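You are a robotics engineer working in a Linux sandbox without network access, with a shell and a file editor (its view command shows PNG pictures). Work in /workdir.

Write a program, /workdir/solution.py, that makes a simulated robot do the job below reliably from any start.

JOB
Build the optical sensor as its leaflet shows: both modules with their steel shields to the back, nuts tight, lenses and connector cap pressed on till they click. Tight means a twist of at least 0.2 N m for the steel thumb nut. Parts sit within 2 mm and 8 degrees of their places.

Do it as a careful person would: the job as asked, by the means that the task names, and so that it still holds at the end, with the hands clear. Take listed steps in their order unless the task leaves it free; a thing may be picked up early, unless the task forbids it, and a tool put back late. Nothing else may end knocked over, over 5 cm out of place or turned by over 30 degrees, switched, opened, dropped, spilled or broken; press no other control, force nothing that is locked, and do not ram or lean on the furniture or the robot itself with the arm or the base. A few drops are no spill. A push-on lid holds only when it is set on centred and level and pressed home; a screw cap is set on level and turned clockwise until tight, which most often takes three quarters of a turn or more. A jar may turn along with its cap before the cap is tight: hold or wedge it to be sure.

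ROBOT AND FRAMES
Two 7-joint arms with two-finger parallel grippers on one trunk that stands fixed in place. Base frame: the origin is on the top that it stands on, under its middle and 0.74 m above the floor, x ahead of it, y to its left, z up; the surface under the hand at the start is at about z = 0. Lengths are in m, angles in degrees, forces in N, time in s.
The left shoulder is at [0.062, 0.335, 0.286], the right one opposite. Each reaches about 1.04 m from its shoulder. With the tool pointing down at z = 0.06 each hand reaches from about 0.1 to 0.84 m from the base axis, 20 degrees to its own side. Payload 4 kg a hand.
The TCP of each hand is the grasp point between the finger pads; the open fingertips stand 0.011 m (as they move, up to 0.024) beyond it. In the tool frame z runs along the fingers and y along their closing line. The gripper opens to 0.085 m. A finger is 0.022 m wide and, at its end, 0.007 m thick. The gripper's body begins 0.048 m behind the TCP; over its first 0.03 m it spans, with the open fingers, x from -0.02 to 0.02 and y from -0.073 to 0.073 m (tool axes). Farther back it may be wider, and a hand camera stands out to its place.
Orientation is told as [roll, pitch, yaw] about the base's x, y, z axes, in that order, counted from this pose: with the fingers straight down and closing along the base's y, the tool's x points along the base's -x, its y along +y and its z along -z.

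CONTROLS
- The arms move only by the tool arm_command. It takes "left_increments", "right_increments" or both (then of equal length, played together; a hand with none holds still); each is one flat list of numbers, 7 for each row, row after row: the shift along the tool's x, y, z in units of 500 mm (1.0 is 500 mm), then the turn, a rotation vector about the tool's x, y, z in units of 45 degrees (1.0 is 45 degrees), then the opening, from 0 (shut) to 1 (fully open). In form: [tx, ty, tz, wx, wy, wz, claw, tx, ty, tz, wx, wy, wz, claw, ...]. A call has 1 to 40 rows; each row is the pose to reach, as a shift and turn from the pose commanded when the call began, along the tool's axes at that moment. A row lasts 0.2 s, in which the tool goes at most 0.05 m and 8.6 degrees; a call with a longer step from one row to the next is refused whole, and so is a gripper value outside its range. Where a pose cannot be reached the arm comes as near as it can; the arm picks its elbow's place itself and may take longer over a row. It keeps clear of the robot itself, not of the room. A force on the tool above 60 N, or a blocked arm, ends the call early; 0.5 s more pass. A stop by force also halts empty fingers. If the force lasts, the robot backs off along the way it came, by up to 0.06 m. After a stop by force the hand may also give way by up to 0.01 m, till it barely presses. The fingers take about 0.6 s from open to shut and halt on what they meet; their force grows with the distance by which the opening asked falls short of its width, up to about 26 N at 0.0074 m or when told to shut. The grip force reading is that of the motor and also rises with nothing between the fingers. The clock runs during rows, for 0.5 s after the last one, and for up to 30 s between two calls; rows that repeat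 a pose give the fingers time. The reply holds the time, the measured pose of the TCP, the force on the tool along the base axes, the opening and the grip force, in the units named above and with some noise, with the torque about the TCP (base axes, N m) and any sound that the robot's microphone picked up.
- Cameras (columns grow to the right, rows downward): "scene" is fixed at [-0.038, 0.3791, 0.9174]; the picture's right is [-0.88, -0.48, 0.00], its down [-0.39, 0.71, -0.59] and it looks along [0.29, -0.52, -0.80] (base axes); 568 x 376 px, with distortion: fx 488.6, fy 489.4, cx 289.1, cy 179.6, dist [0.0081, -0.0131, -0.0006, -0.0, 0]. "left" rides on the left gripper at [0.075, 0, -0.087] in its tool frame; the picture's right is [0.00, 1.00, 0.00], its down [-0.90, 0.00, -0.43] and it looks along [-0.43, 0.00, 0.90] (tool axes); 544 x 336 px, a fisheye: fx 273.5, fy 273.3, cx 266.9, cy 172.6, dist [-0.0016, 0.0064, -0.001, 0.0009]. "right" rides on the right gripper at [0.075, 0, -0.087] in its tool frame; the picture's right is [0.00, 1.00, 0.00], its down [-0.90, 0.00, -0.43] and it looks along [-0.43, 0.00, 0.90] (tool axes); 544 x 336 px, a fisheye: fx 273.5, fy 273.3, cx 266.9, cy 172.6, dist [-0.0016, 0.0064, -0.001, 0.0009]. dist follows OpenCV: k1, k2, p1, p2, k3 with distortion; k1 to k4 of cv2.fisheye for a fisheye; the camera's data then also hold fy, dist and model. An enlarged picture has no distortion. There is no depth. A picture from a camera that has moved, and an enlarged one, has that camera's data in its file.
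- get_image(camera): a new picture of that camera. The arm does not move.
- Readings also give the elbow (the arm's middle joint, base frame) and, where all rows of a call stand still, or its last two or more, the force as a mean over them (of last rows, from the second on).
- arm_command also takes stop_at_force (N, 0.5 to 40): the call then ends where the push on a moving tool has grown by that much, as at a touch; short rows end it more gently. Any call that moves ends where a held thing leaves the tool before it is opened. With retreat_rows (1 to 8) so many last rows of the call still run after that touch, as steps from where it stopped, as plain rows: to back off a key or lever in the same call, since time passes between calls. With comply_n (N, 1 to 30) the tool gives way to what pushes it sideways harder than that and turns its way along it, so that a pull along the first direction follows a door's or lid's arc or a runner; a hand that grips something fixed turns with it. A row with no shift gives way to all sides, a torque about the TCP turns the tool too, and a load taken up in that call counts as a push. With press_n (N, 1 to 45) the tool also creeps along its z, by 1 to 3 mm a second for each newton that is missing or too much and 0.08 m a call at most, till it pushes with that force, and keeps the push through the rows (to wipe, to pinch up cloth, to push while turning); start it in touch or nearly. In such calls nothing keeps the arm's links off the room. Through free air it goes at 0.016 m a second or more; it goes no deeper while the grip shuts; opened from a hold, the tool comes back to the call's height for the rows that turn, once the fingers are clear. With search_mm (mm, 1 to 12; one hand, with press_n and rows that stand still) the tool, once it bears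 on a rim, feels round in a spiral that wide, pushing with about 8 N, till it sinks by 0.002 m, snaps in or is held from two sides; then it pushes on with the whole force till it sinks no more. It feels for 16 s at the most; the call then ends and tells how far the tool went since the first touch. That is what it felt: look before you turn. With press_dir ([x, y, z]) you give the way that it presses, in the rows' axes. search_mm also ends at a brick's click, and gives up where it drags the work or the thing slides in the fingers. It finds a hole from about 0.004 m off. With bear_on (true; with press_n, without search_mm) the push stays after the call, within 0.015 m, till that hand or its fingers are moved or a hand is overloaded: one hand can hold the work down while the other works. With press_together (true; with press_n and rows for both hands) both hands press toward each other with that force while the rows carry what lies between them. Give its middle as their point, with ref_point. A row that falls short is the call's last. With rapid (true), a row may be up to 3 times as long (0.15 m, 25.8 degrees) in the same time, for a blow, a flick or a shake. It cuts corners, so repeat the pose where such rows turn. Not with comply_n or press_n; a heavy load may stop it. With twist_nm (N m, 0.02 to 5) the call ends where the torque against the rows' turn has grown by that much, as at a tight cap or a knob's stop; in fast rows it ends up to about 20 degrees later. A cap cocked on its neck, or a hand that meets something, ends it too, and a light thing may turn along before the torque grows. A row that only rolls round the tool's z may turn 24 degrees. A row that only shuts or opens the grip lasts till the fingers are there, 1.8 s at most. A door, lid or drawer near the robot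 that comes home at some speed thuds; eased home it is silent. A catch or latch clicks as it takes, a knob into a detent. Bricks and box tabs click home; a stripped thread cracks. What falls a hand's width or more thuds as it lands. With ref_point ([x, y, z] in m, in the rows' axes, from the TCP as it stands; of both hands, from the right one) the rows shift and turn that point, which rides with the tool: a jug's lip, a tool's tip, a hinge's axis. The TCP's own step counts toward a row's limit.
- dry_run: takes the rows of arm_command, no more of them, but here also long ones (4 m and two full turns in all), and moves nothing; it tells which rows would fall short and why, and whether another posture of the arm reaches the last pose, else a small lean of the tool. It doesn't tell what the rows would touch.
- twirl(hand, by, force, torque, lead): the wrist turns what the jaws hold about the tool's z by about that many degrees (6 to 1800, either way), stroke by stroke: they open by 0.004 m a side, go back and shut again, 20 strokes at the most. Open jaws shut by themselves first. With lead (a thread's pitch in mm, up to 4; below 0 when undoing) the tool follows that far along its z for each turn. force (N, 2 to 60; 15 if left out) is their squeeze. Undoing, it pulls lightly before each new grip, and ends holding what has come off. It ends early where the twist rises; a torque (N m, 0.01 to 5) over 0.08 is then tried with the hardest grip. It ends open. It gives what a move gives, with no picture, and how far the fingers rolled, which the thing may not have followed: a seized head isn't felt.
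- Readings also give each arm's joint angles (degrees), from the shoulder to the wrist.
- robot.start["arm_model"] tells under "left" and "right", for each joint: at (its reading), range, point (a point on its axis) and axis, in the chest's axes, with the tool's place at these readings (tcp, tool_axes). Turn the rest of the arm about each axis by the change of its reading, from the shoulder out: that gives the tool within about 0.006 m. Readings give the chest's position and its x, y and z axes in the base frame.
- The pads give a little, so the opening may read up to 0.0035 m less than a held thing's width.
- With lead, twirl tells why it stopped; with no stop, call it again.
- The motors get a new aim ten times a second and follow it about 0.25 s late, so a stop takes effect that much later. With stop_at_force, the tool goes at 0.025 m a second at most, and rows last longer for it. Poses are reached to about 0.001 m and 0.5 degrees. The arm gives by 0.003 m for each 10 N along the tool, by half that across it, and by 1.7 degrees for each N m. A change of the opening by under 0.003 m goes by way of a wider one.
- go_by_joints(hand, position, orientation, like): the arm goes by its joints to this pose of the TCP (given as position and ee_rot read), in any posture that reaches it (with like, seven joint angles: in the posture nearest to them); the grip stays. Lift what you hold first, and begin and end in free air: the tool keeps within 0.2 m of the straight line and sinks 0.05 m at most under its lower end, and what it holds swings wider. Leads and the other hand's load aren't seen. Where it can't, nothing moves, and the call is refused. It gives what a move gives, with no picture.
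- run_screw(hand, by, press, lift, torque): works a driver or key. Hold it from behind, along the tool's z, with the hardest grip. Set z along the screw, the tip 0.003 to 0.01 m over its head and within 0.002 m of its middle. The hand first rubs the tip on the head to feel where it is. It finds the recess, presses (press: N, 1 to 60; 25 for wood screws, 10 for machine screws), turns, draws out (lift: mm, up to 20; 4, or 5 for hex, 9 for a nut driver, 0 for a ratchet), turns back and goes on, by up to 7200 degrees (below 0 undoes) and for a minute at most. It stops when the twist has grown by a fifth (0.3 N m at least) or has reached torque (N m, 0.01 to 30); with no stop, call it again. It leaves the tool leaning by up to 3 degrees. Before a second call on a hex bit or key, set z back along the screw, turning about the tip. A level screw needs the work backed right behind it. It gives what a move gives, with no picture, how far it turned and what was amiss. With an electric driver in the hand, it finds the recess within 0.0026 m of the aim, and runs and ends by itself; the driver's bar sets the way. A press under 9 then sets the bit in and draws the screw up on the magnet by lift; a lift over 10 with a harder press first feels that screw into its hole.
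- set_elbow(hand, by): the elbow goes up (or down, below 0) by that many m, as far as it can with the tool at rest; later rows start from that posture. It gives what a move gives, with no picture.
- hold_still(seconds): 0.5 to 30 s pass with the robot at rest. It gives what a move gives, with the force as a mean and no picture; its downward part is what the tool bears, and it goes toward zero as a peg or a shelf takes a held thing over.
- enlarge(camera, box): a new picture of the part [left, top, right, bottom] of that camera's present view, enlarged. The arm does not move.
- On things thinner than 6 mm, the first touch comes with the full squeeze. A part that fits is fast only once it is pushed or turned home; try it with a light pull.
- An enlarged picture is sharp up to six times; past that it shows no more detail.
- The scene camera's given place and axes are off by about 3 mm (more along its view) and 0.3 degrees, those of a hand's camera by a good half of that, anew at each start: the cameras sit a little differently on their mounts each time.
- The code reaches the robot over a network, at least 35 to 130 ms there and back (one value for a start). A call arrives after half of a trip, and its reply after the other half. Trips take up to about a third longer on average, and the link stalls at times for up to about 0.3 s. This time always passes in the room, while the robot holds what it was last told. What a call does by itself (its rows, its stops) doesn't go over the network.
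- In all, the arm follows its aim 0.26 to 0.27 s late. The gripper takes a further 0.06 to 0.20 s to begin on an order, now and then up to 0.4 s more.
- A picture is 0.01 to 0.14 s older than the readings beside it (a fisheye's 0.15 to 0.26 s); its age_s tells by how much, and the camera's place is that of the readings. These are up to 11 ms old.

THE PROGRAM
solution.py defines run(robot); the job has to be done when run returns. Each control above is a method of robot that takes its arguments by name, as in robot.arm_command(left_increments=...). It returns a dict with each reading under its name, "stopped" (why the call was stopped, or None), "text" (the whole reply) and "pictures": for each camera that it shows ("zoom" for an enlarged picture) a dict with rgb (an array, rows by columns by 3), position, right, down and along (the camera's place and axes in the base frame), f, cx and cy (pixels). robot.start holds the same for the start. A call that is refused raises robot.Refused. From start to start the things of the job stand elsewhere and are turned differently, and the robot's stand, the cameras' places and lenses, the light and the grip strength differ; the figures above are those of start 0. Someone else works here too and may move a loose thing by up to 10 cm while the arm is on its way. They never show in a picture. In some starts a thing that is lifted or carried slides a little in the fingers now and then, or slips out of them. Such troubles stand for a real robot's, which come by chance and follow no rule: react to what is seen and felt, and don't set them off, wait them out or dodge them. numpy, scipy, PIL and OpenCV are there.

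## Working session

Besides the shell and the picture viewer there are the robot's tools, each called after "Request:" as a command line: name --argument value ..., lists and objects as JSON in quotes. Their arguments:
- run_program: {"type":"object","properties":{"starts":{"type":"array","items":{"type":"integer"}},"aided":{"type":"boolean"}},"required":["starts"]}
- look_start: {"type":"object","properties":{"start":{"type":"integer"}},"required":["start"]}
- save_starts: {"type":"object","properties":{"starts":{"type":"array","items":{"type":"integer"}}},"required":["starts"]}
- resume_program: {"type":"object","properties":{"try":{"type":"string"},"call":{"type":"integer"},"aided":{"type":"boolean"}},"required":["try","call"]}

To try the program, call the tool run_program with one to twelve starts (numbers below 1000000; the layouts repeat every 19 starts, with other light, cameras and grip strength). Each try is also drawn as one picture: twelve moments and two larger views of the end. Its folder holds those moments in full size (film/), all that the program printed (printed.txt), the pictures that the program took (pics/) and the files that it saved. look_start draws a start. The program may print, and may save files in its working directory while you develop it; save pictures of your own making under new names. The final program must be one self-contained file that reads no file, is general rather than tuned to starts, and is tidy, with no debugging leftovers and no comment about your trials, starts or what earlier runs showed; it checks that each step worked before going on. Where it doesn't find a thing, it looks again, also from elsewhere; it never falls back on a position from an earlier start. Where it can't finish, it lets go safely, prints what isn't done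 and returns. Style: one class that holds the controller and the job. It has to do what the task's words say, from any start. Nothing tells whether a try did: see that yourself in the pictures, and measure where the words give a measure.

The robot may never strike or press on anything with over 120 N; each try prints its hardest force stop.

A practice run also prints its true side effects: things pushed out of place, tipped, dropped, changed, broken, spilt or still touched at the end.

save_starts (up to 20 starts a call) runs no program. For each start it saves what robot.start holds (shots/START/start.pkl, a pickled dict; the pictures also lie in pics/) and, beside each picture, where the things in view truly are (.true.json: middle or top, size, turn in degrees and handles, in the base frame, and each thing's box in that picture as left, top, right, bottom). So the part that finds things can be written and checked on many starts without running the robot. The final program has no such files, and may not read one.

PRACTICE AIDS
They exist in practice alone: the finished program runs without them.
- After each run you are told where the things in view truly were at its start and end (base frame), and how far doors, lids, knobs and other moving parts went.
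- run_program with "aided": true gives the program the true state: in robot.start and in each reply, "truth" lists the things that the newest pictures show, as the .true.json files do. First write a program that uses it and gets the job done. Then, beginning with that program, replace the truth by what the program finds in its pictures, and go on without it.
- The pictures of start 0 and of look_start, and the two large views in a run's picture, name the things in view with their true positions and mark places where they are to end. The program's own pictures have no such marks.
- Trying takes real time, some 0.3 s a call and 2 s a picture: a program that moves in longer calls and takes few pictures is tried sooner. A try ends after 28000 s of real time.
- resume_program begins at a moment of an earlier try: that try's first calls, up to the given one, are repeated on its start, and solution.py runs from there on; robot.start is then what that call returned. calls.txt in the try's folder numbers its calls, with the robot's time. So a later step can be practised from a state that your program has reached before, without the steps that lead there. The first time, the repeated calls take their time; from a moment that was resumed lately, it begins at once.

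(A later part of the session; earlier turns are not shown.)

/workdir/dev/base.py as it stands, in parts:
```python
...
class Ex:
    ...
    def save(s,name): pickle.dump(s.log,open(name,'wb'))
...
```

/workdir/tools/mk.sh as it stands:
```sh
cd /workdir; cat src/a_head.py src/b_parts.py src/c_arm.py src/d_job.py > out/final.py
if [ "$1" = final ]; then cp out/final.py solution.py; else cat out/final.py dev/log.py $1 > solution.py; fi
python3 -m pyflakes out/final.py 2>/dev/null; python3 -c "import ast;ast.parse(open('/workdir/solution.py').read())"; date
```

```bash
cd /workdir; sed -n 521,1100p src/d_job.py; cat dev/log.py
```

```text
        return self.ferry_plan("base", takings, better)

    # ------------------------------------------------------------ handling

    def reach_for(self, name, hand, hold, opening):
        """Brings the open fingers round a part; one that hasn't just been examined is measured from above first."""
        self.use(hand)
        self.set_opening(opening)
        self.travel(arm_angles(hand, way_in(PARTS[name], self.places[name], hold)[0]))
        if name not in self.examined and self.spot(name) > 0.015:
            raise RuntimeError(f"the {name} lies elsewhere")
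        over, near, at = way_in(PARTS[name], self.places[name], hold)
        self.move(over)
        if self.feel(near, 0.005, 5) or self.move(at, 0.0025, stop_at_force=4) and (
                np.linalg.norm(between(self.tool(), at)[:3]) > 4.5 * MM):
            self.lost.add(name)
            raise RuntimeError(f"the fingers met something on the way to the {name}")

    def take(self, name, hold, width):
        opening = self.opening
        self.set_opening(0)
        if self.width() < 1.5 * MM or abs(self.width() - width) > 4.5 * MM:
            self.set_opening(opening)
            self.lost.add(name)
            raise RuntimeError(f"the fingers didn't close on the {name} as they should")
        offset = np.linalg.inv(hold) @ np.linalg.inv(self.places[name]) @ self.tool()
        self.held, self.grip = name, shift(-offset[0, 3], 0, -offset[2, 3]) @ np.linalg.inv(hold)

    def lift(self):
        """Takes the held part straight up to the height at which it is carried."""
        self.heard = ""
        height = CARRY - lowest(PARTS[self.held], self.aim @ self.grip)
        if height > MM:
            slow = height if self.held in self.examined else min(height, 0.01)
            top = shift(z=height) @ self.aim
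            self.move(shift(z=slow) @ self.aim, 0.005)
            if slow < height:
                self.move(top)

    def release(self):
        self.let_go()
        self.set_opening(self.width() + PLAY)
        self.rise()

    def rise(self, height=CARRY + 0.025):
        """Takes the empty hand up, clear of the parts."""
        if self.aim[2, 3] < height - MM:
            self.move(backed(self.aim, 0.025), 0.006)
        if self.aim[2, 3] < height - MM:
            self.move(shift(z=height - self.aim[2, 3]) @ self.aim)

    def put_down(self, pose):
        """Sets the held part on the table in a pose, by feel."""
        over, near, at = way_in(PARTS[self.held], pose, np.linalg.inv(self.grip))
        self.travel(arm_angles(self.hand, over))
        if not self.feel(near, 0.005, 5):
            self.feel(shift(z=-0.004) @ at, 0.002, 3)
        self.release()

    def ferry(self, name, way):
        """Brings a part to another spot on the table and finds how it lies there."""
        if way is None:
            self.lost.add(name)
            raise RuntimeError(f"no hand can get at the {name}")
        hand, hold, width, pose = way
        self.reach_for(name, hand, hold, width + PLAY)
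        self.take(name, hold, width)
        self.lift()
        self.put_down(pose)
        if name in self.examined:
            self.find(name)
        else:
            self.spot(name)

    def give_up_hold(self):
        """Sets what the hand holds down on a free spot, or right below if there is none."""
        self.lift()
        name, start = self.held, self.angles(self.hand)
        pose = self.aim @ self.grip
        stance = on_table(PARTS[name], turn("z", -yaw_of(pose)) @ pose)
        way = self.ferry_plan(name, [(0, self.hand, start, np.linalg.inv(self.grip), self.width(), stance)],
                              self.free_spots(name, pose[:2, 3]))
        self.put_down(way[3] if way else shift(z=-lowest(PARTS[name], pose)) @ pose)

    def measure_grip(self):
        """Measures how the held part sits in the fingers now; tells whether it shows there."""
        part, tool = PARTS[self.held], self.tool()
        view = dict(self.look_at(tool @ self.grip, part.bounds, 0.006), balls=np.zeros((0, 4)))
        tool = self.tool()
        pose, score = fit([view], part.marks, tool @ self.grip, SLIDING, (4, 3, 2, 1.5, 1, 1), tool)
        if score > 0.5:
            self.grip = np.linalg.inv(tool) @ pose
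        return score > 0.5

    def measure_seat(self, name):
        """A part's seat, as the parts right round it show it; the gasket lies too loosely to tell."""
        view = self.look_at(self.seat(name), PARTS[name].bounds, 0.012 if name in LARGE_PARTS else 0.02)
        marks = stack_marks(self.built, [other for other in self.built if other != "gasket"])
        return fit([view], marks, self.places["base"], SEATED, (2.5, 1.5, 1, 1), self.seat(name))[0] @ PARTS[name].seat

    def bring_over(self, name):
        """Carries a part to the base, measures its seat and the hold, and gives the tool's pose at the seat."""
        part, hold, solids = PARTS[name], np.linalg.inv(self.grip), self.obstacles(self.hand, name)
        ahead = {"gasket": [], "hood": [], "board": [(-0.055, 0)]}.get(name, [(-0.04, 0)])
        stands = [self.approach(self.hand, [way_in(part, self.seat(name), hold)[0] @ shift(*offset)],
                                self.carried() + (0, 0, 0, CLEARANCE), solids)
                  for offset in ahead + [(0, 0.095), (0, -0.095), (0, 0)]]
        self.travel(next((angles for angles in stands if angles is not None), None))
        if self.spot("base") > 0.015:
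            raise RuntimeError("the base has moved")
        seat = self.measure_seat(name)
        self.move(way_in(part, seat, hold)[0])
        if not self.measure_grip() or lean_of(self.grip) > (4 if "nut" in name else 12):
            raise RuntimeError(f"the {name} has slid too far in the fingers")
        return seat @ np.linalg.inv(self.grip)

    def height(self, tool):
        """How high the held part is over its seat, with the tool in a pose."""
        return (tool @ self.grip)[2, 3] - PARTS[self.held].seat[2, 3]

    def push_home(self, name):
        """Lowers the held part, pushing harder step by step; tells whether it is home, by its click or its height."""
        clicks = name == "cap" or "lens" in name
        for force in (8, 14, 20) if clicks else (4, 9):
            self.move(shift(z=-self.height(self.aim) - 0.0004 * force - MM) @ self.aim, 0.0015, stop_at_force=force)
            if clicks and self.heard.rfind("snap") > self.heard.rfind("pop"):
                return True
            if not clicks and self.height(self.tool()) < (8 if "nut" in name else 3 if "module" in name else 2) * MM:
                return True
        return False

    def set_in(self, name):
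        """Carries the held part to its seat and pushes it home."""
        part = PARTS[name]
        for _ in range(3):
            self.lift()
            entry = shift(z=part.entry + 2 * MM - part.seat[2, 3]) @ self.bring_over(name)
            if not self.feel(entry, 0.004, 4) and self.push_home(name):
                return
        raise RuntimeError(f"the {name} doesn't go in")

    def tighten(self, name):
        """Runs the held nut down its stud till the twist tells that it is tight, and not merely cocked."""
        to_go = min(self.height(self.tool()), 6 * MM) - 2.2 * MM
        self.let_go()
        for torque in NUT_TORQUES:
            reply = self.call("twirl", hand=self.hand, by=900, force=15, torque=torque, lead=PITCH / MM)
            to_go -= reply["fingers rolled"] / 360 * PITCH
            if "twist" in (reply["stopped"] or ""):
                break
        self.aim, self.opening = self.tool(), self.width()
        self.rise(CARRY + 0.055)
        if "twist" not in (reply["stopped"] or "") or to_go > 0:
            raise RuntimeError(f"the {name} didn't come tight")

    def inspect(self, name):
        """Tells whether a picture shows a part in its place."""
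        part = PARTS[name]
        view = dict(self.look_at(self.places["base"], PARTS["base"].bounds), least=0.3, slack=1.5 * MM)
        base, score = fit([view], stack_marks(self.built + [name]), self.places["base"])
        pose, own_score = fit([view], part.marks, base @ part.seat, LYING, (2.5, 1.5, 1))
        return min(score, own_score) > 0.5 and np.linalg.norm((pose - base @ part.seat)[:2, 3]) < 2 * MM

    def fetch(self, name):
        """Takes a part in the hold for setting it in; if it lies awkwardly, it is first moved and turned upright."""
        settings = self.all_settings(name)
        if not settings:
            raise RuntimeError(f"no hand can reach the place of the {name}")
        for _ in range(5):
            plan = self.best_plan(name, self.places[name], settings)
            if plan:
                break
            self.ferry(name, self.ferry_plan(name, self.takings(name), self.free_spots(name, self.places[name][:2, 3]),
                                             lambda spot: self.best_plan(name, spot, settings)))
        else:
            raise RuntimeError(f"the {name} still lies awkwardly")
        hand, self.places[name], hold, width = plan
        self.use(hand)
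        self.calibrate()
        self.reach_for(name, hand, hold, width + WIDE_PLAY)
        if name not in self.examined and self.spot(name, 0.008) > 0.004:
            raise RuntimeError(f"the {name} has moved")
        self.take(name, hold, width)

    def reseat(self, name):
        """Takes hold of a part that lies right over its seat, and pushes it; tells whether it is home."""
        settings = sorted(self.all_settings(name), key=lambda way: (way[0] != self.hand, way[1]))
        if not settings:
            raise RuntimeError(f"no hand can reach the place of the {name}")
        hand, _, hold, width, _ = settings[0]
        self.places[name] = self.over_seat(name)
        self.reach_for(name, hand, hold, width + PLAY)
        self.take(name, hold, width)
        return self.push_home(name)

    def mount(self, name):
        """Takes a part from where it lies and builds it in."""
        if "base" in self.lost:
            self.survey(["base"])
        if name in self.lost:
            self.find(name)
        way = self.base_plan() if self.built == ["base"] and name not in self.examined else None
        if way:
            self.ferry("base", way)
        home = False
        if self.over_seat(name) is None:
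            self.fetch(name)
        else:
            home = self.reseat(name)
        if not home:
            self.set_in(name)
        if "nut" in name:
            self.tighten(name)
        else:
            self.release()
        if not home and not self.inspect(name):
            raise RuntimeError(f"the {name} doesn't show in its place")
        del self.places[name]
        self.built.append(name)

    def attempt(self, step, *arguments):
        """Tries a step till it works, now and then with a new look over the table; tells whether it did."""
        for count in range(TRIES):
            try:
                if self.held:
                    self.give_up_hold()
                self.rise()
                if count % 3 == 2:
                    self.survey(["base"])
                step(*arguments)
                return True
            except (RuntimeError, ValueError, LookupError, cv2.error, self.robot.Refused) as trouble:
                print(f"Setback: {trouble}")
        return False

    def build(self):
        if self.attempt(self.stand, *OVERLOOKS[0]) and self.attempt(self.survey, ["leaflet", *PARTS]):
            for name in list(PARTS)[1:]:
                if not self.attempt(self.mount, name):
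                    break
        self.attempt(self.park)
        missing = [name for name in PARTS if name not in self.built]
        print("Not built in: " + ", ".join(missing) if missing else "The sensor is built.")


def run(robot):
    SensorBuilder(robot).build()


import pickle, os, time, traceback
np.set_printoptions(precision=1, suppress=True, linewidth=200)
TN={'base':'sensor base','gasket':'orange gasket','board':'circuit board','red module':'red emitter module','yellow module':'yellow receiver module','baffle':'light baffle','hood':'sensor hood','first nut':'steel thumb nut','second nut':'steel thumb nut','red lens':'red lens barrel','yellow lens':'yellow lens barrel','cap':'connector cap'}
FITS=[]; LOC=[]
_fit=fit; _locate=locate
def fit(views, marks, guess, *a, **k):
    pose,score=_fit(views,marks,guess,*a,**k)
    if len(views)==1: FITS.append((views[0].get('n'),marks,pose,score,guess)); del FITS[:-400]
    return pose,score
def locate(views,part,starts,solids):
    r=_locate(views,part,starts,solids); LOC.append(([v['n'] for v in views],*r)); return r
def d6(a,b):
    s=between(a,b); return np.r_[s[:3]*1000,np.degrees(s[3:])]
class Logged(SensorBuilder):
    def __init__(s,robot):
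        s.f=open('log.txt','w'); s.views=[]; s.truth=[]; s.nc=0; s.depth=0; s.cases=[]; super().__init__(robot)
    def say(s,*a): print(f"{s.reading['t']:5.0f} #{s.nc}",*a,file=s.f,flush=True)
    def state(s): return {k:pickle.loads(pickle.dumps(getattr(s,k))) for k in ('hand','aim','opening','mounts','room','places','lost','examined','built','held','grip','heard')}|{'reading':{k:v for k,v in s.reading.items() if k not in('pictures','truth')}}
    def call(s,control,**k):
        s.nc+=1
        try: r=super().call(control,**k)
        except Exception as e: s.say('REFUSED',control,e); raise
        if control=='enlarge': s.pic=r['pictures']['zoom']; s.truth=r.get('truth') or []
        h=s.hand
        if control in('arm_command','twirl','go_by_joints'):
            ex={a:b for a,b in k.items() if a in('stop_at_force','torque','twist_nm','by')}
            s.say('   .',control[:3],h[0],ex or '',np.array(r[h+'_position'])*1000,'F',r[h+'_contact_force'],'w%.1f'%(r[h+'_gripper_width']*1000),'g%.0f'%r[h+'_finger_force'],r.get('heard') or '',(r['stopped'] or '')[:110],*( [r.get('fingers rolled')] if control=='twirl' else []))
        return r
    def look(s,*a,**k):
        v=super().look(*a,**k); v['n']=len(s.views)
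        s.views.append(dict(jpg=cv2.imencode('.jpg',s.pic['rgb'],[1,95])[1],t=s.reading['t'],truth=s.truth,tool=s.tool(),grip=s.grip,held=s.held,fits=[],tag='',**{q:v[q] for q in('pose','f','centre','balls','least','slack')})); return v
    def tr(s,name,pose):
        out=[]
        for t in s.truth:
            if t['name']==TN[name]:
                P=flat(*t['centre'][:2],t['foot_top_z'][0],t['yaw'])@shift(-0.0195*(name=='base')); P=turned_like(PARTS[name],P,pose); out.append((apart(PARTS[name],P,pose),f"T{d6(P,pose)[[0,1,2,5]]} tilt {t.get('tilt')}"))
        return min(out)[1] if out else ''
    def keep(s,tag,n=1,best=False):
        v=s.views[-1]; F=[f for f in FITS if f[0]==len(s.views)-1]; F=[max(F,key=lambda f:f[3])] if best and F else F[-n:]
        v['tag']=tag; v['fits']=[f[1:] for f in F]; return F
    def spot(s,name,*a,**k):
        try: return super().spot(name,*a,**k)
        finally:
            for F in s.keep('spot '+name,best=True): s.say(f'spot {name} v{F[0]} s={F[3]:.2f} moved',d6(F[4],F[2])[[0,1,5]],s.tr(name,F[2]))
    def measure_grip(s,*a,**k):
        r=super().measure_grip(*a,**k); F=s.keep('grip '+s.held,best=True)[0]; T=np.linalg.inv(s.tool())
        D=T@F[2]@np.linalg.inv(T@F[4]); s.say(f'grip {s.held} v{F[0]} s={F[3]:.2f}',(T@F[2]-T@F[4])[:3,3]*1000,d6(np.eye(4),D)[3:],s.tr(s.held,F[2])); return r
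    def measure_seat(s,name):
        r=super().measure_seat(name); F=s.keep('seat '+name)[0]; s.say(f'seat {name} v{F[0]} s={F[3]:.2f} moved',d6(s.seat(name),r)[[0,1,5]],s.tr('base',F[2])); return r
    def inspect(s,name,*a):
        try: return super().inspect(name,*a)
        finally:
            A,B=s.keep('inspect '+name,2); s.say(f'inspect {name} v{A[0]} s={A[3]:.2f}/{B[3]:.2f} base',d6(A[4],A[2])[[0,1,5]],'own',d6(B[4],B[2])[[0,1,5]],s.tr('base',A[2]),s.tr(name,B[4]))
    def calibrate(s):
        had=s.hand in s.mounts; super().calibrate()
        if not had and s.hand in s.mounts: s.say('calib',s.hand,np.round(d6(np.eye(4),s.mounts[s.hand]),2).tolist(),s.tr('base',s.places['base']))
    def survey(s,w):
        n=len(s.views); s.say('survey',w if len(w)<5 else 'all')
        try: return super().survey(w)
        finally: s.say('surveyed',f'v{n}..{len(s.views)-1}')
    def examine(s,name,point,again=True):
        n=len(LOC); before=s.state(); r=super().examine(name,point,again)
        if len(LOC)>n+1: s.say('RECENTRED',name,point*1000); return r
        if len(LOC)==n: s.say('EXAM',name,'no stands',point*1000); return r
        ids,P,score=LOC[-1]; part=PARTS[name]; c=apply(P,part.bounds.mean(0))
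        T=[t for i in ids for t in s.views[i]['truth'] if t['name']==TN[name]]; t=min(T,key=lambda t:np.linalg.norm(t['centre']-c),default=None)
        for i in ids: s.views[i].update(tag='exam '+name,fits=[(part.all_round,P,score,P)])
        note=''
        if t:
            e=(c-t['centre'])*1000; dt=abs(tilt_of(P)-t['tilt']); dt=min(dt,abs(180-tilt_of(P)-t['tilt'])) if part.reversible else dt
            bad=(np.linalg.norm(e)>3.5 or dt>8) if r else np.linalg.norm(np.array(t['centre'][:2])-point)<0.05
            note=f"true tilt {t['tilt']} err {e}"+' BAD'*int(bad)
        s.cases.append(dict(name=name,views=ids,point=point,state=before|{'places':dict(before['places'],base=s.places['base'])},pose=P,score=score,t=t,cal=s.hand in s.mounts,after=s.state()))
        s.say('EXAM',name,f'v{ids[0]} s={score:.2f} tilt {tilt_of(P):.0f} low {lowest(part,P)*1000:.0f} rel',apply(np.linalg.inv(s.seat(name)),P[:3,3])*1000,note,'' if s.hand in s.mounts else 'uncal'); return r
    def reach_for(s,name,hand,hold,opening):
        s.say('PICK',name,hand,'lean %.0f'%lean_of(s.places[name]@hold),'open %.0f'%(opening*1000),'from',s.places[name][:3,3]*1000); return super().reach_for(name,hand,hold,opening)
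    def put_down(s,pose): s.say('PUT',s.held,pose[:3,3]*1000,'tilt %.0f lean %.0f'%(tilt_of(pose),lean_of(pose@np.linalg.inv(s.grip)))); return super().put_down(pose)
    def reseat(s,name): s.say('RESEAT',name); return super().reseat(name)
    def push_home(s,name):
        r=super().push_home(name); s.say(f'lowered {name}: home {r} height [{s.height(s.tool())*1000:.1f}]'); return r
    def mount(s,name): super().mount(name); s.say('BUILT',name)
    def attempt(s,step,*a):
        def f(*a):
            try: step(*a)
            except Exception as e:
                s.say('SETBACK',repr(e)); pickle.dump(s.state(),open(f'state{s.nc}.pkl','wb'))
                if not isinstance(e,RuntimeError): s.say('TRACE',traceback.format_exc())
                raise
        return super().attempt(f,*a)
BUILDER=Logged
def run(robot):
    b=BUILDER(robot); t0=time.process_time()
    try: b.build()
    finally: pickle.dump(b.views,open('views.pkl','wb')); pickle.dump(b.cases,open('cases.pkl','wb')); b.say('cpu',time.process_time()-t0)
```

```bash
cd /workdir; cp solution.py out/clean_033.py; cmp solution.py runs/033_start91/solution.py && echo same; sh tools/mk.sh
```

```text
same
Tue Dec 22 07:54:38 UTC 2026
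```

Request:
run_program --starts '[91,83]'

```text
start 91: the program ran to its end; ended at 1064 s after 426 calls; force stops 0; side effects: none; picture: runs/034_start91/film.png
truly, at the start (base frame, m): sensor base middle [0.44, 0.08, 0.028], turned 70.0 degrees; orange gasket middle [0.449, 0.398, 0.013], turned -72.0 degrees; circuit board middle [0.24, 0.501, 0.006], turned -128.0 degrees; light baffle middle [0.317, -0.098, 0.009], turned 44.0 degrees; sensor hood middle [0.118, 0.005, 0.015], turned -123.0 degrees; red emitter module middle [0.455, 0.297, 0.005], turned 5.0 degrees; yellow receiver module middle [0.197, 0.286, 0.005], turned 48.0 degrees; red lens barrel middle [0.393, -0.153, 0.009], turned -46.0 degrees; steel thumb nut middle [0.473, -0.094, 0.008], turned 47.0 degrees; yellow lens barrel middle [0.453, -0.202, 0.009], turned 3.0 degrees; steel thumb nut middle [0.197, 0.108, 0.008], turned 0.0 degrees; connector cap middle [0.292, -0.052, 0.009], turned -99.0 degrees; sensor leaflet middle [0.63, 0.156, 0.133], turned -91.0 degrees; gasket rest middle [0.449, 0.398, 0.005], turned -72.0 degrees
truly, at the end (base frame, m): sensor base middle [0.44, 0.08, 0.028], turned 70.0 degrees; orange gasket middle [0.433, 0.061, 0.01], turned -110.0 degrees; circuit board middle [0.433, 0.061, 0.018], turned 70.0 degrees; light baffle middle [0.433, 0.062, 0.029], turned 70.0 degrees; sensor hood middle [0.433, 0.062, 0.028], turned 70.0 degrees; red emitter module middle [0.427, 0.044, 0.025], turned 70.0 degrees; yellow receiver module middle [0.44, 0.079, 0.025], turned 70.0 degrees; red lens barrel middle [0.427, 0.044, 0.048], turned -33.0 degrees; steel thumb nut middle [0.451, 0.11, 0.05], turned 48.0 degrees; yellow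 lens barrel middle [0.44, 0.08, 0.048], turned -13.0 degrees; steel thumb nut middle [0.415, 0.013, 0.05], turned -30.0 degrees; connector cap middle [0.463, 0.144, 0.021], turned -72.0 degrees
Setback: the board has left the fingers
The sensor is built.

start 83: the program ran to its end; ended at 1992 s after 768 calls; force stops 0; side effects: none; picture: runs/034_start83/film.png
truly, at the start (base frame, m): sensor base middle [0.234, 0.059, 0.028], turned -32.0 degrees; orange gasket middle [0.319, 0.214, 0.013], turned -88.0 degrees; circuit board middle [0.164, 0.309, 0.006], turned -154.0 degrees; light baffle middle [0.277, 0.345, 0.009], turned 112.0 degrees; sensor hood middle [0.295, -0.366, 0.015], turned 28.0 degrees; red emitter module middle [0.19, 0.183, 0.005], turned -168.0 degrees; yellow receiver module middle [0.427, 0.25, 0.005], turned 170.0 degrees; red lens barrel middle [0.278, -0.213, 0.009], turned 15.0 degrees; steel thumb nut middle [0.181, -0.323, 0.008], turned -173.0 degrees; yellow lens barrel middle [0.249, -0.105, 0.009], turned -9.0 degrees; steel thumb nut middle [0.205, -0.454, 0.008], turned 121.0 degrees; connector cap middle [0.386, -0.276, 0.009], turned 164.0 degrees; sensor leaflet middle [0.524, -0.002, 0.133], turned -91.0 degrees; gasket rest middle [0.319, 0.214, 0.005], turned -88.0 degrees
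truly, at the end (base frame, m): sensor base middle [0.234, 0.06, 0.028], turned -34.0 degrees; orange gasket middle [0.218, 0.071, 0.01], turned -34.0 degrees; circuit board middle [0.218, 0.071, 0.018], turned -34.0 degrees; light baffle middle [0.218, 0.071, 0.029], turned 146.0 degrees; sensor hood middle [0.218, 0.071, 0.028], turned -34.0 degrees; red emitter module middle [0.202, 0.082, 0.025], turned -34.0 degrees; yellow receiver module middle [0.233, 0.06, 0.025], turned -34.0 degrees; red lens barrel middle [0.202, 0.082, 0.048], turned 68.0 degrees; steel thumb nut middle [0.261, 0.042, 0.05], turned -119.0 degrees; yellow lens barrel middle [0.233, 0.06, 0.048], turned -23.0 degrees; steel thumb nut middle [0.175, 0.1, 0.05], turned 61.0 degrees; connector cap middle [0.291, 0.022, 0.021], turned 53.0 degrees
Setback: the fingers didn't close on the second nut as they should
Setback: the cap has left the fingers
Setback: the cap has left the fingers
Setback: the arm didn't get there: stopped (right hand): the held thing left the tool; the commanded pose is now the measured one
The sensor is built.
```

```bash
cd /workdir; cat > solution.py <<'E'
def run(robot):
    print(robot.start["text"])
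    print({k:v for k,v in robot.start.items() if k in ("stopped","truth")})
    r = robot.get_image(camera="left")
    r = robot.get_image(camera="scene")
E
grep -n "PICK board" -A14 runs/034_start91/log.txt | head -60; grep -n "SETBACK" -B14 runs/034_start83/log.txt | cut -c1-230
```

```text
44:  128 #76 PICK board left lean 15 open 49 from [241.7 500.6  -0. ]
45-  131 #77    . arm l  [432.2  61.8  95.6] F [-0.6, 0.1, 0.1] w49.2 g0  
46-  136 #78    . go_ l  [245.8 505.   95.4] F [-0.9, 0.8, 0.3] w49.2 g0  
47-  137 #80 spot board v32 s=0.96 moved [ 0.5 -2.   0.2] 
48-  138 #81    . arm l  [243.4 505.9  95.6] F [-0.2, 0.6, 0.7] w49.2 g0  
49-  140 #82    . arm l {'stop_at_force': 5} [242.8 505.3  55.5] F [0.4, 1.1, 0.2] w49.2 g0  
50-  143 #83    . arm l {'stop_at_force': 4} [243.4 505.2  25.3] F [-0.5, -0.4, -1.0] w49.2 g0  
51-  145 #84    . arm l  [243.5 505.4  25.4] F [-0.3, 0.8, 0.0] w39.8 g23  
52-  146 #85    . arm l  [243.3 505.5  35.3] F [-0.2, -0.6, -0.1] w39.8 g23  
53-  148 #86    . arm l  [242.7 505.2  95.4] F [0.0, 0.3, 0.1] w39.8 g23  
54-  148 #86 PUT board [280. 300.   0.] tilt 0 lean 15
55-  151 #87    . go_ l  [282.5 295.5  95.2] F [0.6, -0.8, 0.3] w39.8 g23  
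56-  154 #88    . arm l {'stop_at_force': 5} [282.7 295.4  55.9] F [-0.1, -0.8, -0.2] w39.8 g0  
57-  155 #89    . arm l {'stop_at_force': 3} [282.9 295.4  52.6] F [-0.5, 0.4, -0.5] w0.2 g19  stopped in row 3 (left hand): the held thing left the tool; the commanded pose is now the measured one
58-  155 #89 SETBACK RuntimeError('the board has left the fingers')
--
80:  245 #129 PICK board right lean 0 open 56 from [279.8 299.9   0. ]
81-  247 #130    . arm r  [429.9  88.1 189.8] F [0.5, -0.4, -1.0] w56.5 g0  
82-  255 #131    . go_ r  [279.8 299.8  94.5] F [-1.0, 0.5, 0.6] w56.5 g0  
83-  256 #132    . arm r  [279.9 299.7  94.2] F [-0.2, 0.0, 0.8] w56.5 g0  
84-  258 #133    . arm r {'stop_at_force': 5} [279.  299.4  53.6] F [-0.1, 0.4, -0.7] w56.5 g0  
85-  262 #134    . arm r {'stop_at_force': 4} [279.6 299.7  23.5] F [0.0, -0.5, -0.3] w56.5 g0  
86-  263 #135    . arm r  [279.8 299.8  23.9] F [0.3, -0.1, 0.4] w40.0 g23  
87-  266 #136    . arm r  [280.1 299.5  93.6] F [-0.6, -0.3, -0.8] w40.0 g23  
88-  269 #137    . go_ r  [416.    8.9  94.3] F [-0.4, 0.6, -0.7] w40.0 g23  
89-  270 #139 spot base v44 s=1.00 moved [ 0.1 -0.1 -0.1] 
90-  272 #141 seat board v45 s=0.59 moved [0.  0.2 0. ] 
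91-  273 #142    . arm r  [433.8  61.5  93.2] F [-0.4, -0.3, -1.0] w40.0 g23  
92-  274 #144 grip board v46 s=0.95 [-0.4  1.1 -0.3] [-0.1 -0.4 -0.2] 
93-  277 #145    . arm r {'stop_at_force': 4} [433.8  62.3  48. ] F [0.1, -0.3, 0.0] w40.0 g23  
94-  280 #146    . arm r {'stop_at_force': 4} [433.9  61.5  36.1] F [0.5, 0.2, 0.6] w40.0 g23  stopped in row 10 (right hand): the force on the tool changed by as much as was asked; the commanded pose now 
295-  805 #358    . arm l  [174.9 100.2  95.7] F [0.5, 0.6, 1.1] w36.8 g0  
296-  806 #359    . arm l  [174.5  99.5 125. ] F [0.0, 1.1, 0.2] w36.8 g0  
297-  807 #361 inspect first nut v84 s=0.92/0.97 base [-0.7  2.2 -0.9] own [  0.3  -0.1 -13. ]  
298-  807 #361 BUILT first nut
299-  807 #361 PICK second nut left lean 15 open 33 from [ 183.6 -319.7   -0. ]
300-  820 #362    . arm l  [174.1  99.8 125.2] F [-0.6, -0.6, 0.3] w33.5 g0  
301-  827 #363    . go_ l  [460.7  -1.2 199.7] F [-0.7, -0.3, 0.3] w33.5 g0  
302-  834 #364    . go_ l  [ 182.9 -320.3   96.9] F [0.1, 0.0, -0.3] w33.5 g0  
303-  835 #366 spot second nut v85 s=1.00 moved [-0.4 -0.1 -4.5] 
304-  836 #367    . arm l  [ 180.1 -324.5   97.1] F [-0.6, 0.1, -0.5] w33.5 g0  
305-  838 #368    . arm l {'stop_at_force': 5} [ 179.9 -324.2   56.5] F [0.5, 0.0, 0.5] w33.5 g0  
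306-  841 #369    . arm l {'stop_at_force': 4} [ 179.9 -323.9   25.9] F [0.5, 0.8, -0.5] w33.5 g0  
307-  843 #370    . arm l  [ 180.  -324.    26.3] F [0.8, -0.8, 1.0] w0.0 g27  
308-  844 #371    . arm l  [ 180.  -324.    26.3] F [0.5, 0.1, 0.1] w34.1 g0  
309:  844 #371 SETBACK RuntimeError("the fingers didn't close on the second nut as they should")
--
423- 1364 #529 inspect yellow lens v131 s=0.92/0.90 base [-0.3 -0.1 -0. ] own [ 0.  -0.1 -3.8]  
424- 1364 #529 BUILT yellow lens
425- 1364 #529 PICK cap left lean 0 open 36 from [ 385.9 -278.    -0. ]
426- 1365 #530    . arm l  [232.8  61.1  95. ] F [-0.7, 0.6, 0.7] w36.3 g0  
427- 1370 #531    . go_ l  [ 385.9 -277.6  101. ] F [1.3, 0.9, 0.7] w36.3 g0  
428- 1371 #533 spot cap v132 s=0.77 moved [ 1.2 -0.1  6.8] 
429- 1372 #534    . arm l  [ 386.3 -276.7  101.1] F [-0.5, -0.3, -0.1] w36.3 g0  
430- 1374 #535    . arm l {'stop_at_force': 5} [ 386.  -276.7   60.5] F [0.4, 0.3, 0.5] w36.3 g0  
431- 1378 #536    . arm l {'stop_at_force': 4} [ 385.9 -276.8   30.8] F [0.3, -0.1, -0.6] w36.3 g0  
432- 1379 #538 spot cap v133 s=0.93 moved [  0.2   0.4 -21.7] 
433- 1380 #539    . arm l  [ 385.8 -276.6   30.7] F [-0.7, 0.3, -0.5] w20.3 g34  
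434- 1381 #540    . arm l  [ 386.  -276.6   41.6] F [-1.1, 0.2, 0.0] w20.3 g34  
435- 1383 #541    . arm l  [ 385.6 -276.6  100.5] F [-0.1, 0.1, 0.1] w20.3 g34  
436- 1386 #542    . go_ l  [ 338.6 -115.8  105.6] F [0.3, -1.1, -1.1] w0.0 g25  stopped (left hand): the held thing left the tool; the commanded pose is now the measured one
437: 1386 #542 SETBACK RuntimeError('the cap has left the fingers')
--
479- 1561 #613    . go_ r  [ 398.9 -294.5  157.9] F [-1.2, 0.3, -0.4] w85.4 g0  
480- 1567 #614    . go_ r  [ 389.1 -292.1  126.9] F [-0.2, 0.3, 0.6] w85.4 g0  
481- 1574 #617    . go_ r  [ 410.1 -291.5  126.9] F [0.8, 1.7, -0.8] w85.4 g0  
482- 1581 #620    . go_ r  [ 406.7 -268.3  126.9] F [-0.2, 0.2, 0.7] w85.4 g0  
483- 1588 #623    . go_ r  [ 386.7 -273.9  127.1] F [-0.4, -0.3, 0.4] w85.4 g0  
484- 1589 #625 EXAM cap v160 s=0.95 tilt 2 low -0 rel [ 261.8 -191.8  -11.2]  
485- 1589 #625 PICK cap right lean 0 open 36 from [ 400.1 -280.9    0. ]
486- 1607 #626    . arm r  [ 386.6 -274.   127. ] F [0.5, -0.3, -0.3] w36.2 g0  
487- 1608 #627    . go_ r  [ 400.4 -280.6  100.8] F [0.1, 0.4, -0.1] w36.2 g0  
488- 1609 #628    . arm r  [ 400.2 -280.6  101. ] F [-0.5, -1.0, 0.1] w36.2 g0  
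489- 1612 #629    . arm r {'stop_at_force': 5} [ 400.3 -281.    60.7] F [-0.3, 0.4, -0.2] w36.2 g0  
490- 1615 #630    . arm r {'stop_at_force': 4} [ 400.  -280.8   31. ] F [-0.3, 0.1, 0.4] w36.2 g0  
491- 1616 #631    . arm r  [ 400.1 -280.7   30.9] F [0.1, 0.1, 0.3] w19.4 g34  
492- 1619 #632    . arm r  [ 400.4 -281.3  101.3] F [0.2, 0.2, -0.5] w0.0 g24  
493: 1619 #632 SETBACK RuntimeError('the cap has left the fingers')
```

Request:
resume_program --try "033_start91" --call 84 --aided true

```text
start 91: the program ran to its end; ended at 150 s after 2 calls; force stops 0; side effects: none; picture: runs/035_start91/film.png
truly, at the start (base frame, m): sensor base middle [0.44, 0.08, 0.028], turned 70.0 degrees; orange gasket middle [0.449, 0.398, 0.013], turned -72.0 degrees; circuit board middle [0.24, 0.501, 0.006], turned -128.0 degrees; light baffle middle [0.317, -0.098, 0.009], turned 44.0 degrees; sensor hood middle [0.118, 0.005, 0.015], turned -123.0 degrees; red emitter module middle [0.455, 0.297, 0.005], turned 5.0 degrees; yellow receiver module middle [0.197, 0.286, 0.005], turned 48.0 degrees; red lens barrel middle [0.393, -0.153, 0.009], turned -46.0 degrees; steel thumb nut middle [0.473, -0.094, 0.008], turned 47.0 degrees; yellow lens barrel middle [0.453, -0.202, 0.009], turned 3.0 degrees; steel thumb nut middle [0.197, 0.108, 0.008], turned 0.0 degrees; connector cap middle [0.292, -0.052, 0.009], turned -99.0 degrees; sensor leaflet middle [0.63, 0.156, 0.133], turned -91.0 degrees; gasket rest middle [0.449, 0.398, 0.005], turned -72.0 degrees
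truly, at the end (base frame, m): sensor base middle [0.44, 0.08, 0.028], turned 70.0 degrees; orange gasket middle [0.434, 0.062, 0.011], turned -110.0 degrees; circuit board middle [0.167, 0.538, 0.006], turned -114.0 degrees; light baffle middle [0.317, -0.098, 0.009], turned 44.0 degrees; sensor hood middle [0.118, 0.005, 0.015], turned -123.0 degrees; red emitter module middle [0.455, 0.297, 0.005], turned 5.0 degrees; yellow receiver module middle [0.197, 0.286, 0.005], turned 48.0 degrees; red lens barrel middle [0.393, -0.153, 0.009], turned -46.0 degrees; steel thumb nut middle [0.473, -0.094, 0.008], turned 47.0 degrees; yellow lens barrel middle [0.453, -0.202, 0.009], turned 3.0 degrees; steel thumb nut middle [0.197, 0.108, 0.008], turned 0.0 degrees; connector cap middle [0.292, -0.052, 0.009], turned -99.0 degrees; gasket rest middle [0.449, 0.398, 0.005], turned -72.0 degrees
4, 8.9, 139.8, 34.1, 15.4, 32.9]
left_elbow: [0.2754, 0.4155, 0.6414]
right_position: [0.4289, -0.2652, 0.579]
right_ee_rot: [0.2, 11.1, -170.0]
right_contact_force: [-0.1, 0.2, 0.1]
right_mean force: [-0.37, -0.26, -0.09]
right_torque: [0.01, -0.01, 0.0]
right_gripper_width: 0.0001
right_finger_force: 18.2
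right_joint angles: [6.9, 8.0, -4.2, 47.0, 1.1, 113.9, -0.5]
right_elbow: [0.1204, -0.3287, 0.7045]
left joints allow a turn about the tool's z of: [190.0, -320.0]
chest position: [0.0, -0.0002, 0.286]
chest axes: [[1.0, 0.0, 0.0002], [0.0, 1.0, 0.0004], [-0.0002, -0.0004, 1.0]]
{'stopped': None, 'truth': [{'name': 'sensor base', 'centre': [0.44, 0.08, 0.028], 'size': [0.167, 0.056, 0.056], 'yaw': 70.0, 'tilt': 0, 'foot_top_z': [0.0, 0.056]}, {'name': 'orange gasket', 'centre': [0.434, 0.062, 0.011], 'size': [0.128, 0.056, 0.005], 'yaw': -110.0, 'tilt': 0, 'foot_top_z': [0.008, 0.013]}, {'name': 'circuit board', 'centre': [0.167, 0.538, 0.006], 'size': [0.072, 0.04, 0.012], 'yaw': -114.0, 'tilt': 0, 'foot_top_z': [0.0, 0.012]}, {'name': 'light baffle', 'centre': [0.317, -0.098, 0.009], 'size': [0.008, 0.033, 0.017], 'yaw': 44.0, 'tilt': 0, 'foot_top_z': [0.0, 0.017]}, {'name': 'sensor hood', 'centre': [0.118, 0.005, 0.015], 'size': [0.128, 0.056, 0.03], 'yaw': -123.0, 'tilt': 0, 'foot_top_z': [0.0, 0.03]}, {'name': 'red emitter module', 'centre': [0.455, 0.297, 0.005], 'size': [0.015, 0.026, 0.009], 'yaw': 5.0, 'tilt': 0, 'foot_top_z': [0.0, 0.009]}, {'name': 'yellow receiver module', 'centre': [0.197, 0.286, 0.005], 'size': [0.015, 0.026, 0.009], 'yaw': 48.0, 'tilt': 0, 'foot_top_z': [0.0, 0.009]}, {'name': 'red lens barrel', 'centre': [0.393, -0.153, 0.009], 'size': [0.024, 0.024, 0.018], 'yaw': -46.0, 'tilt': 0, 'foot_top_z': [0.0, 0.018]}, {'name': 'steel thumb nut', 'centre': [0.473, -0.094, 0.008], 'size': [0.025, 0.024, 0.015], 'yaw': 47.0, 'tilt': 0, 'foot_top_z': [0.0, 0.015]}, {'name': 'yellow lens barrel', 'centre': [0.453, -0.202, 0.009], 'size': [0.024, 0.024, 0.018], 'yaw': 3.0, 'tilt': 0, 'foot_top_z': [0.0, 0.018]}, {'name': 'steel thumb nut', 'centre': [0.197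, 0.108, 0.008], 'size': [0.025, 0.024, 0.015], 'yaw': 0.0, 'tilt': 0, 'foot_top_z': [0.0, 0.015]}, {'name': 'connector cap', 'centre': [0.292, -0.052, 0.009], 'size': [0.02, 0.019, 0.017], 'yaw': -99.0, 'tilt': 0, 'foot_top_z': [0.0, 0.017]}, {'name': 'gasket rest', 'centre': [0.449, 0.398, 0.005], 'size': [0.112, 0.062, 0.01], 'yaw': -72.0, 'tilt': 0, 'foot_top_z': [0.0, 0.01]}]}
```

```bash
cd /workdir/runs/033_start91; sed -n 200,520p calls.txt | awk '{ if ($4!="enlarge" && $4!="hold_still") printf "%s:%s:%s ", $1,$2,substr($4,1,2); else if ($4=="hold_still") printf "[look] " } END {print ""}'; cd /workdir; cat > solution.py <<'E'
def run(robot):
    print(robot.start["stopped"])
E
python3 - <<'E'
from PIL import Image
ims=[Image.open(f'/workdir/runs/033_start91/film/{n}.png') for n in ('04_256s','06_488s','07_624s','08_880s')]
w,h=ims[0].size; print(w,h)
o=Image.new('RGB',(2*w,2*h))
for i,m in enumerate(ims): o.paste(m,((i%2)*w,(i//2)*h))
o.save('/workdir/out/f91.png')
E
```

```text
200:410.5:ar 201:412.3:go 202:413.1:ar [look] 222:449.1:go 223:449.9:ar 224:452.1:go 225:452.9:ar [look] 245:488.2:go 246:489.0:ar 247:490.6:go 248:491.4:ar 249:493.1:ar 250:500.5:go [look] 253:507.1:go [look] 256:513.5:go [look] 259:520.1:go [look] 262:557.3:go 263:558.9:ar 264:560.4:ar 265:565.5:go 266:566.3:ar 267:568.1:ar 268:571.4:ar 269:572.9:ar 270:575.9:ar 271:585.2:go 272:587.6:ar 273:591.7:ar 274:592.7:ar 275:594.0:ar 276:595.6:ar 277:596.8:ar 278:598.4:ar 279:599.4:ar 280:600.7:ar 281:604.4:go [look] 284:611.0:go [look] 287:617.4:go [look] 290:623.9:go [look] 293:636.4:ar 294:638.6:go 295:639.4:ar 296:641.8:ar 297:644.9:ar 298:646.6:ar 299:650.0:ar 300:659.8:go [look] [look] 305:663.6:ar [look] 308:668.2:ar 309:671.0:ar 310:672.0:ar 311:673.6:ar 312:674.7:ar [look] 315:677.0:ar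 316:682.0:go [look] 319:684.0:ar 320:686.2:ar 321:689.4:ar [look] 324:692.0:ar 325:693.0:ar 326:694.4:ar 327:700.3:go [look] [look] 332:703.9:ar [look] 335:708.0:ar 336:710.0:ar 337:711.0:ar 338:712.6:ar 339:713.7:ar [look] 342:721.2:go 343:722.5:ar 344:723.7:ar 345:727.2:go 346:728.9:go [look] 349:731.0:ar 350:733.4:ar 351:736.6:ar [look] 354:739.1:ar 355:740.1:ar 356:741.5:ar 357:744.9:go 358:746.5:ar 359:748.0:ar 360:754.4:go [look] 363:761.0:go [look] 366:767.4:go [look] 369:774.0:go [look] 372:792.7:go 373:794.4:ar [look] 393:808.0:ar 394:815.6:go [look] 397:822.1:go [look] 400:828.6:go [look] 403:835.1:go [look] 406:849.4:ar 407:857.0:go 408:857.8:ar 409:860.2:ar 410:863.2:ar 411:865.0:ar 412:868.6:ar 413:870.4:go [look] [look] 418:874.3:ar [look] 421:878.4:ar 422:880.3:ar 423:881.3:ar 424:882.9:ar 425:883.9:ar [look] 428:886.3:ar 429:890.6:go [look] 432:892.7:ar 433:895.1:ar 434:898.1:ar [look] 437:900.6:ar 438:901.8:ar 439:903.0:ar 440:905.9:go [look] [look] 445:909.8:ar [look] 448:913.7:ar 449:916.3:ar 450:917.3:ar 451:918.9:ar 452:919.7:ar [look] 455:924.7:ar 456:932.0:go [look] 459:934.0:ar 460:936.4:ar 461:939.6:ar 462:941.4:ar 463:942.6:ar 464:944.0:ar 465:946.1:go 466:948.3:ar 467:951.9:ar 468:952.9:ar 469:953.9:ar 470:955.5:ar 471:956.7:ar [look] 474:959.0:ar 475:960.8:go [look] 478:962.8:ar 479:965.3:ar 480:968.4:ar [look] 483:971.4:ar 484:972.6:ar 485:974.1:ar 486:978.3:go 487:979.9:ar 488:981.1:ar 489:982.6:ar 490:988.9:go [look] 493:995.4:go [look] 496:1002.6:go [look] 499:1009.1:go [look] 502:1020.9:ar 503:1029.3:go 504:1030.1:ar 505:1032.5:ar 506:1035.5:ar 507:1037.3:ar 508:1040.9:ar 509:1049.4:go [look] [look] 514:1053.8:ar [look] 517:1056.3:ar 518:1063.8:ar 519:1065.2:ar 520:1066.8:ar 
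640 400
```

View /workdir/out/f91.png

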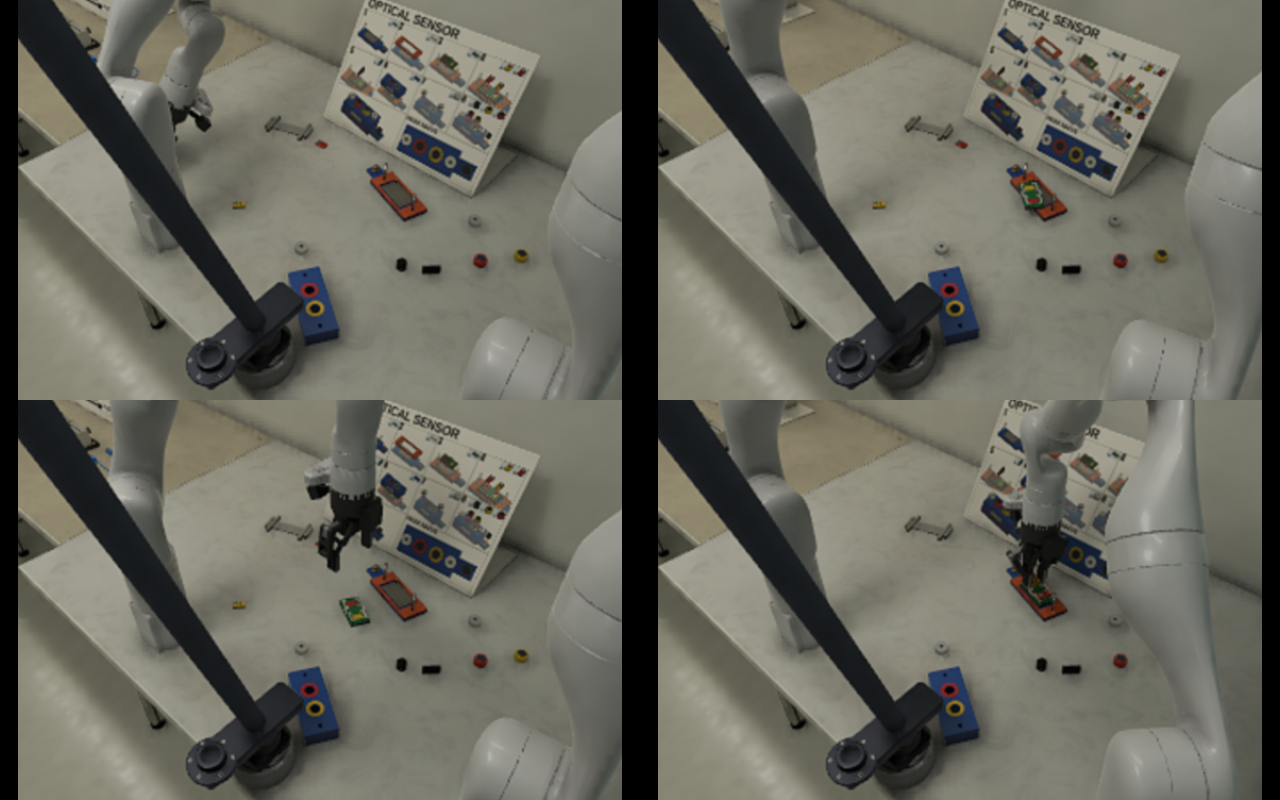

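Request:
resume_program --try "033_start91" --call 520

```text
start 91: the program ran to its end; ended at 1068 s after 0 calls; force stops 1, the hardest at 60 N; side effects: none; picture: runs/036_start91/film.png
truly, at the start (base frame, m): sensor base middle [0.44, 0.08, 0.028], turned 70.0 degrees; orange gasket middle [0.449, 0.398, 0.013], turned -72.0 degrees; circuit board middle [0.24, 0.501, 0.006], turned -128.0 degrees; light baffle middle [0.317, -0.098, 0.009], turned 44.0 degrees; sensor hood middle [0.118, 0.005, 0.015], turned -123.0 degrees; red emitter module middle [0.455, 0.297, 0.005], turned 5.0 degrees; yellow receiver module middle [0.197, 0.286, 0.005], turned 48.0 degrees; red lens barrel middle [0.393, -0.153, 0.009], turned -46.0 degrees; steel thumb nut middle [0.473, -0.094, 0.008], turned 47.0 degrees; yellow lens barrel middle [0.453, -0.202, 0.009], turned 3.0 degrees; steel thumb nut middle [0.197, 0.108, 0.008], turned 0.0 degrees; connector cap middle [0.292, -0.052, 0.009], turned -99.0 degrees; sensor leaflet middle [0.63, 0.156, 0.133], turned -91.0 degrees; gasket rest middle [0.449, 0.398, 0.005], turned -72.0 degrees
truly, at the end (base frame, m): sensor base middle [0.44, 0.08, 0.028], turned 70.0 degrees; orange gasket middle [0.434, 0.061, 0.011], turned -110.0 degrees; circuit board middle [0.49, -0.234, 0.02], turned -100.0 degrees; light baffle middle [0.434, 0.062, 0.021], turned 69.0 degrees; sensor hood middle [0.155, -0.011, 0.015], turned -99.0 degrees; red emitter module middle [0.429, 0.045, 0.017], turned 69.0 degrees; yellow receiver module middle [0.379, 0.058, 0.005], turned -22.0 degrees; red lens barrel middle [0.393, -0.153, 0.009], turned -46.0 degrees; steel thumb nut middle [0.473, -0.094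, 0.008], turned 47.0 degrees; steel thumb nut middle [0.197, 0.108, 0.008], turned 0.0 degrees; connector cap middle [0.292, -0.052, 0.009], turned -99.0 degrees; sensor leaflet middle [0.63, 0.156, 0.133], turned -91.0 degrees; gasket rest middle [0.449, 0.398, 0.005], turned -72.0 degrees
None
```

```bash
cd /workdir/runs/033_start91; sed -n 521,665p calls.txt | awk '{ if ($4!="enlarge" && $4!="hold_still") printf "%s:%s:%s ", $1,$2,substr($4,1,2); else if ($4=="hold_still") printf "[look] " } END {print ""}'; ls ../036*
```

```text
521:1068.0:ar [look] 524:1078.0:go 525:1079.4:ar 526:1080.4:ar 527:1085.7:go [look] 530:1087.8:ar 531:1090.2:ar 532:1093.2:ar [look] 535:1095.6:ar 536:1096.7:ar 537:1097.9:ar 538:1100.4:go [look] [look] 543:1104.8:ar [look] 546:1107.4:ar 547:1109.7:ar 548:1172.2:tw 549:1244.3:tw 550:1294.0:tw 551:1295.6:ar 552:1296.6:ar [look] 555:1298.9:ar 556:1300.9:go [look] 559:1302.9:ar 560:1305.3:ar 561:1308.4:ar [look] 564:1310.9:ar 565:1311.9:ar 566:1313.3:ar 567:1315.8:go [look] [look] 572:1319.6:ar [look] 575:1322.3:ar 576:1324.8:ar 577:1387.0:tw 578:1459.6:tw 579:1521.4:tw 580:1523.0:ar 581:1524.0:ar [look] 584:1527.0:ar 585:1529.6:go [look] 588:1531.7:ar 589:1533.9:ar 590:1537.1:ar [look] 593:1539.6:ar 594:1540.9:ar 595:1542.1:ar 596:1544.3:go [look] [look] 601:1548.0:ar [look] 604:1551.0:ar 605:1553.4:ar 606:1554.5:ar 607:1556.1:ar [look] 610:1558.6:ar 611:1561.8:go [look] 614:1563.9:ar 615:1566.1:ar 616:1569.1:ar [look] 619:1571.5:ar 620:1572.8:ar 621:1574.0:ar 622:1577.3:go [look] [look] 627:1581.3:ar [look] 630:1584.3:ar 631:1586.4:ar 632:1587.9:ar 633:1589.5:ar [look] 636:1592.5:ar 637:1594.5:go [look] 640:1596.6:ar 641:1598.8:ar 642:1602.0:ar [look] 645:1604.5:ar 646:1605.8:ar 647:1607.0:ar 648:1609.5:go [look] [look] 653:1613.3:ar [look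] 656:1617.8:ar 657:1620.6:ar 658:1622.8:ar 659:1623.8:ar 660:1625.4:ar 661:1626.4:ar [look] 664:1632.9:go 665:1633.9:ar 
calls.txt
film
film.png
printed.txt
solution.py
```

```bash
cd /workdir; cat solution.py | head -5; cmp out/clean_033.py runs/033_start91/solution.py && cmp out/clean_033.py out/final.py && echo "clean copy intact"; ls runs | tail -5; awk '$1>=500 && $1<=520' runs/033_start91/calls.txt | tr '\n' ';'
```

```text
def run(robot):
    print(robot.start["stopped"])
clean copy intact
033_start95
034_start83
034_start91
035_start91
036_start91
500 1010.2 s hold_still;501 1010.5 s enlarge;502 1020.9 s arm_command;503 1029.3 s go_by_joints;504 1030.1 s arm_command;505 1032.5 s arm_command;506 1035.5 s arm_command;507 1037.3 s arm_command;508 1040.9 s arm_command;509 1049.4 s go_by_joints;510 1050.5 s hold_still;511 1050.6 s enlarge;512 1051.9 s hold_still;513 1052.0 s enlarge;514 1053.8 s arm_command;515 1054.9 s hold_still;516 1055.0 s enlarge;517 1056.3 s arm_command;518 1063.8 s arm_command;519 1065.2 s arm_command;520 1066.8 s arm_command;
```

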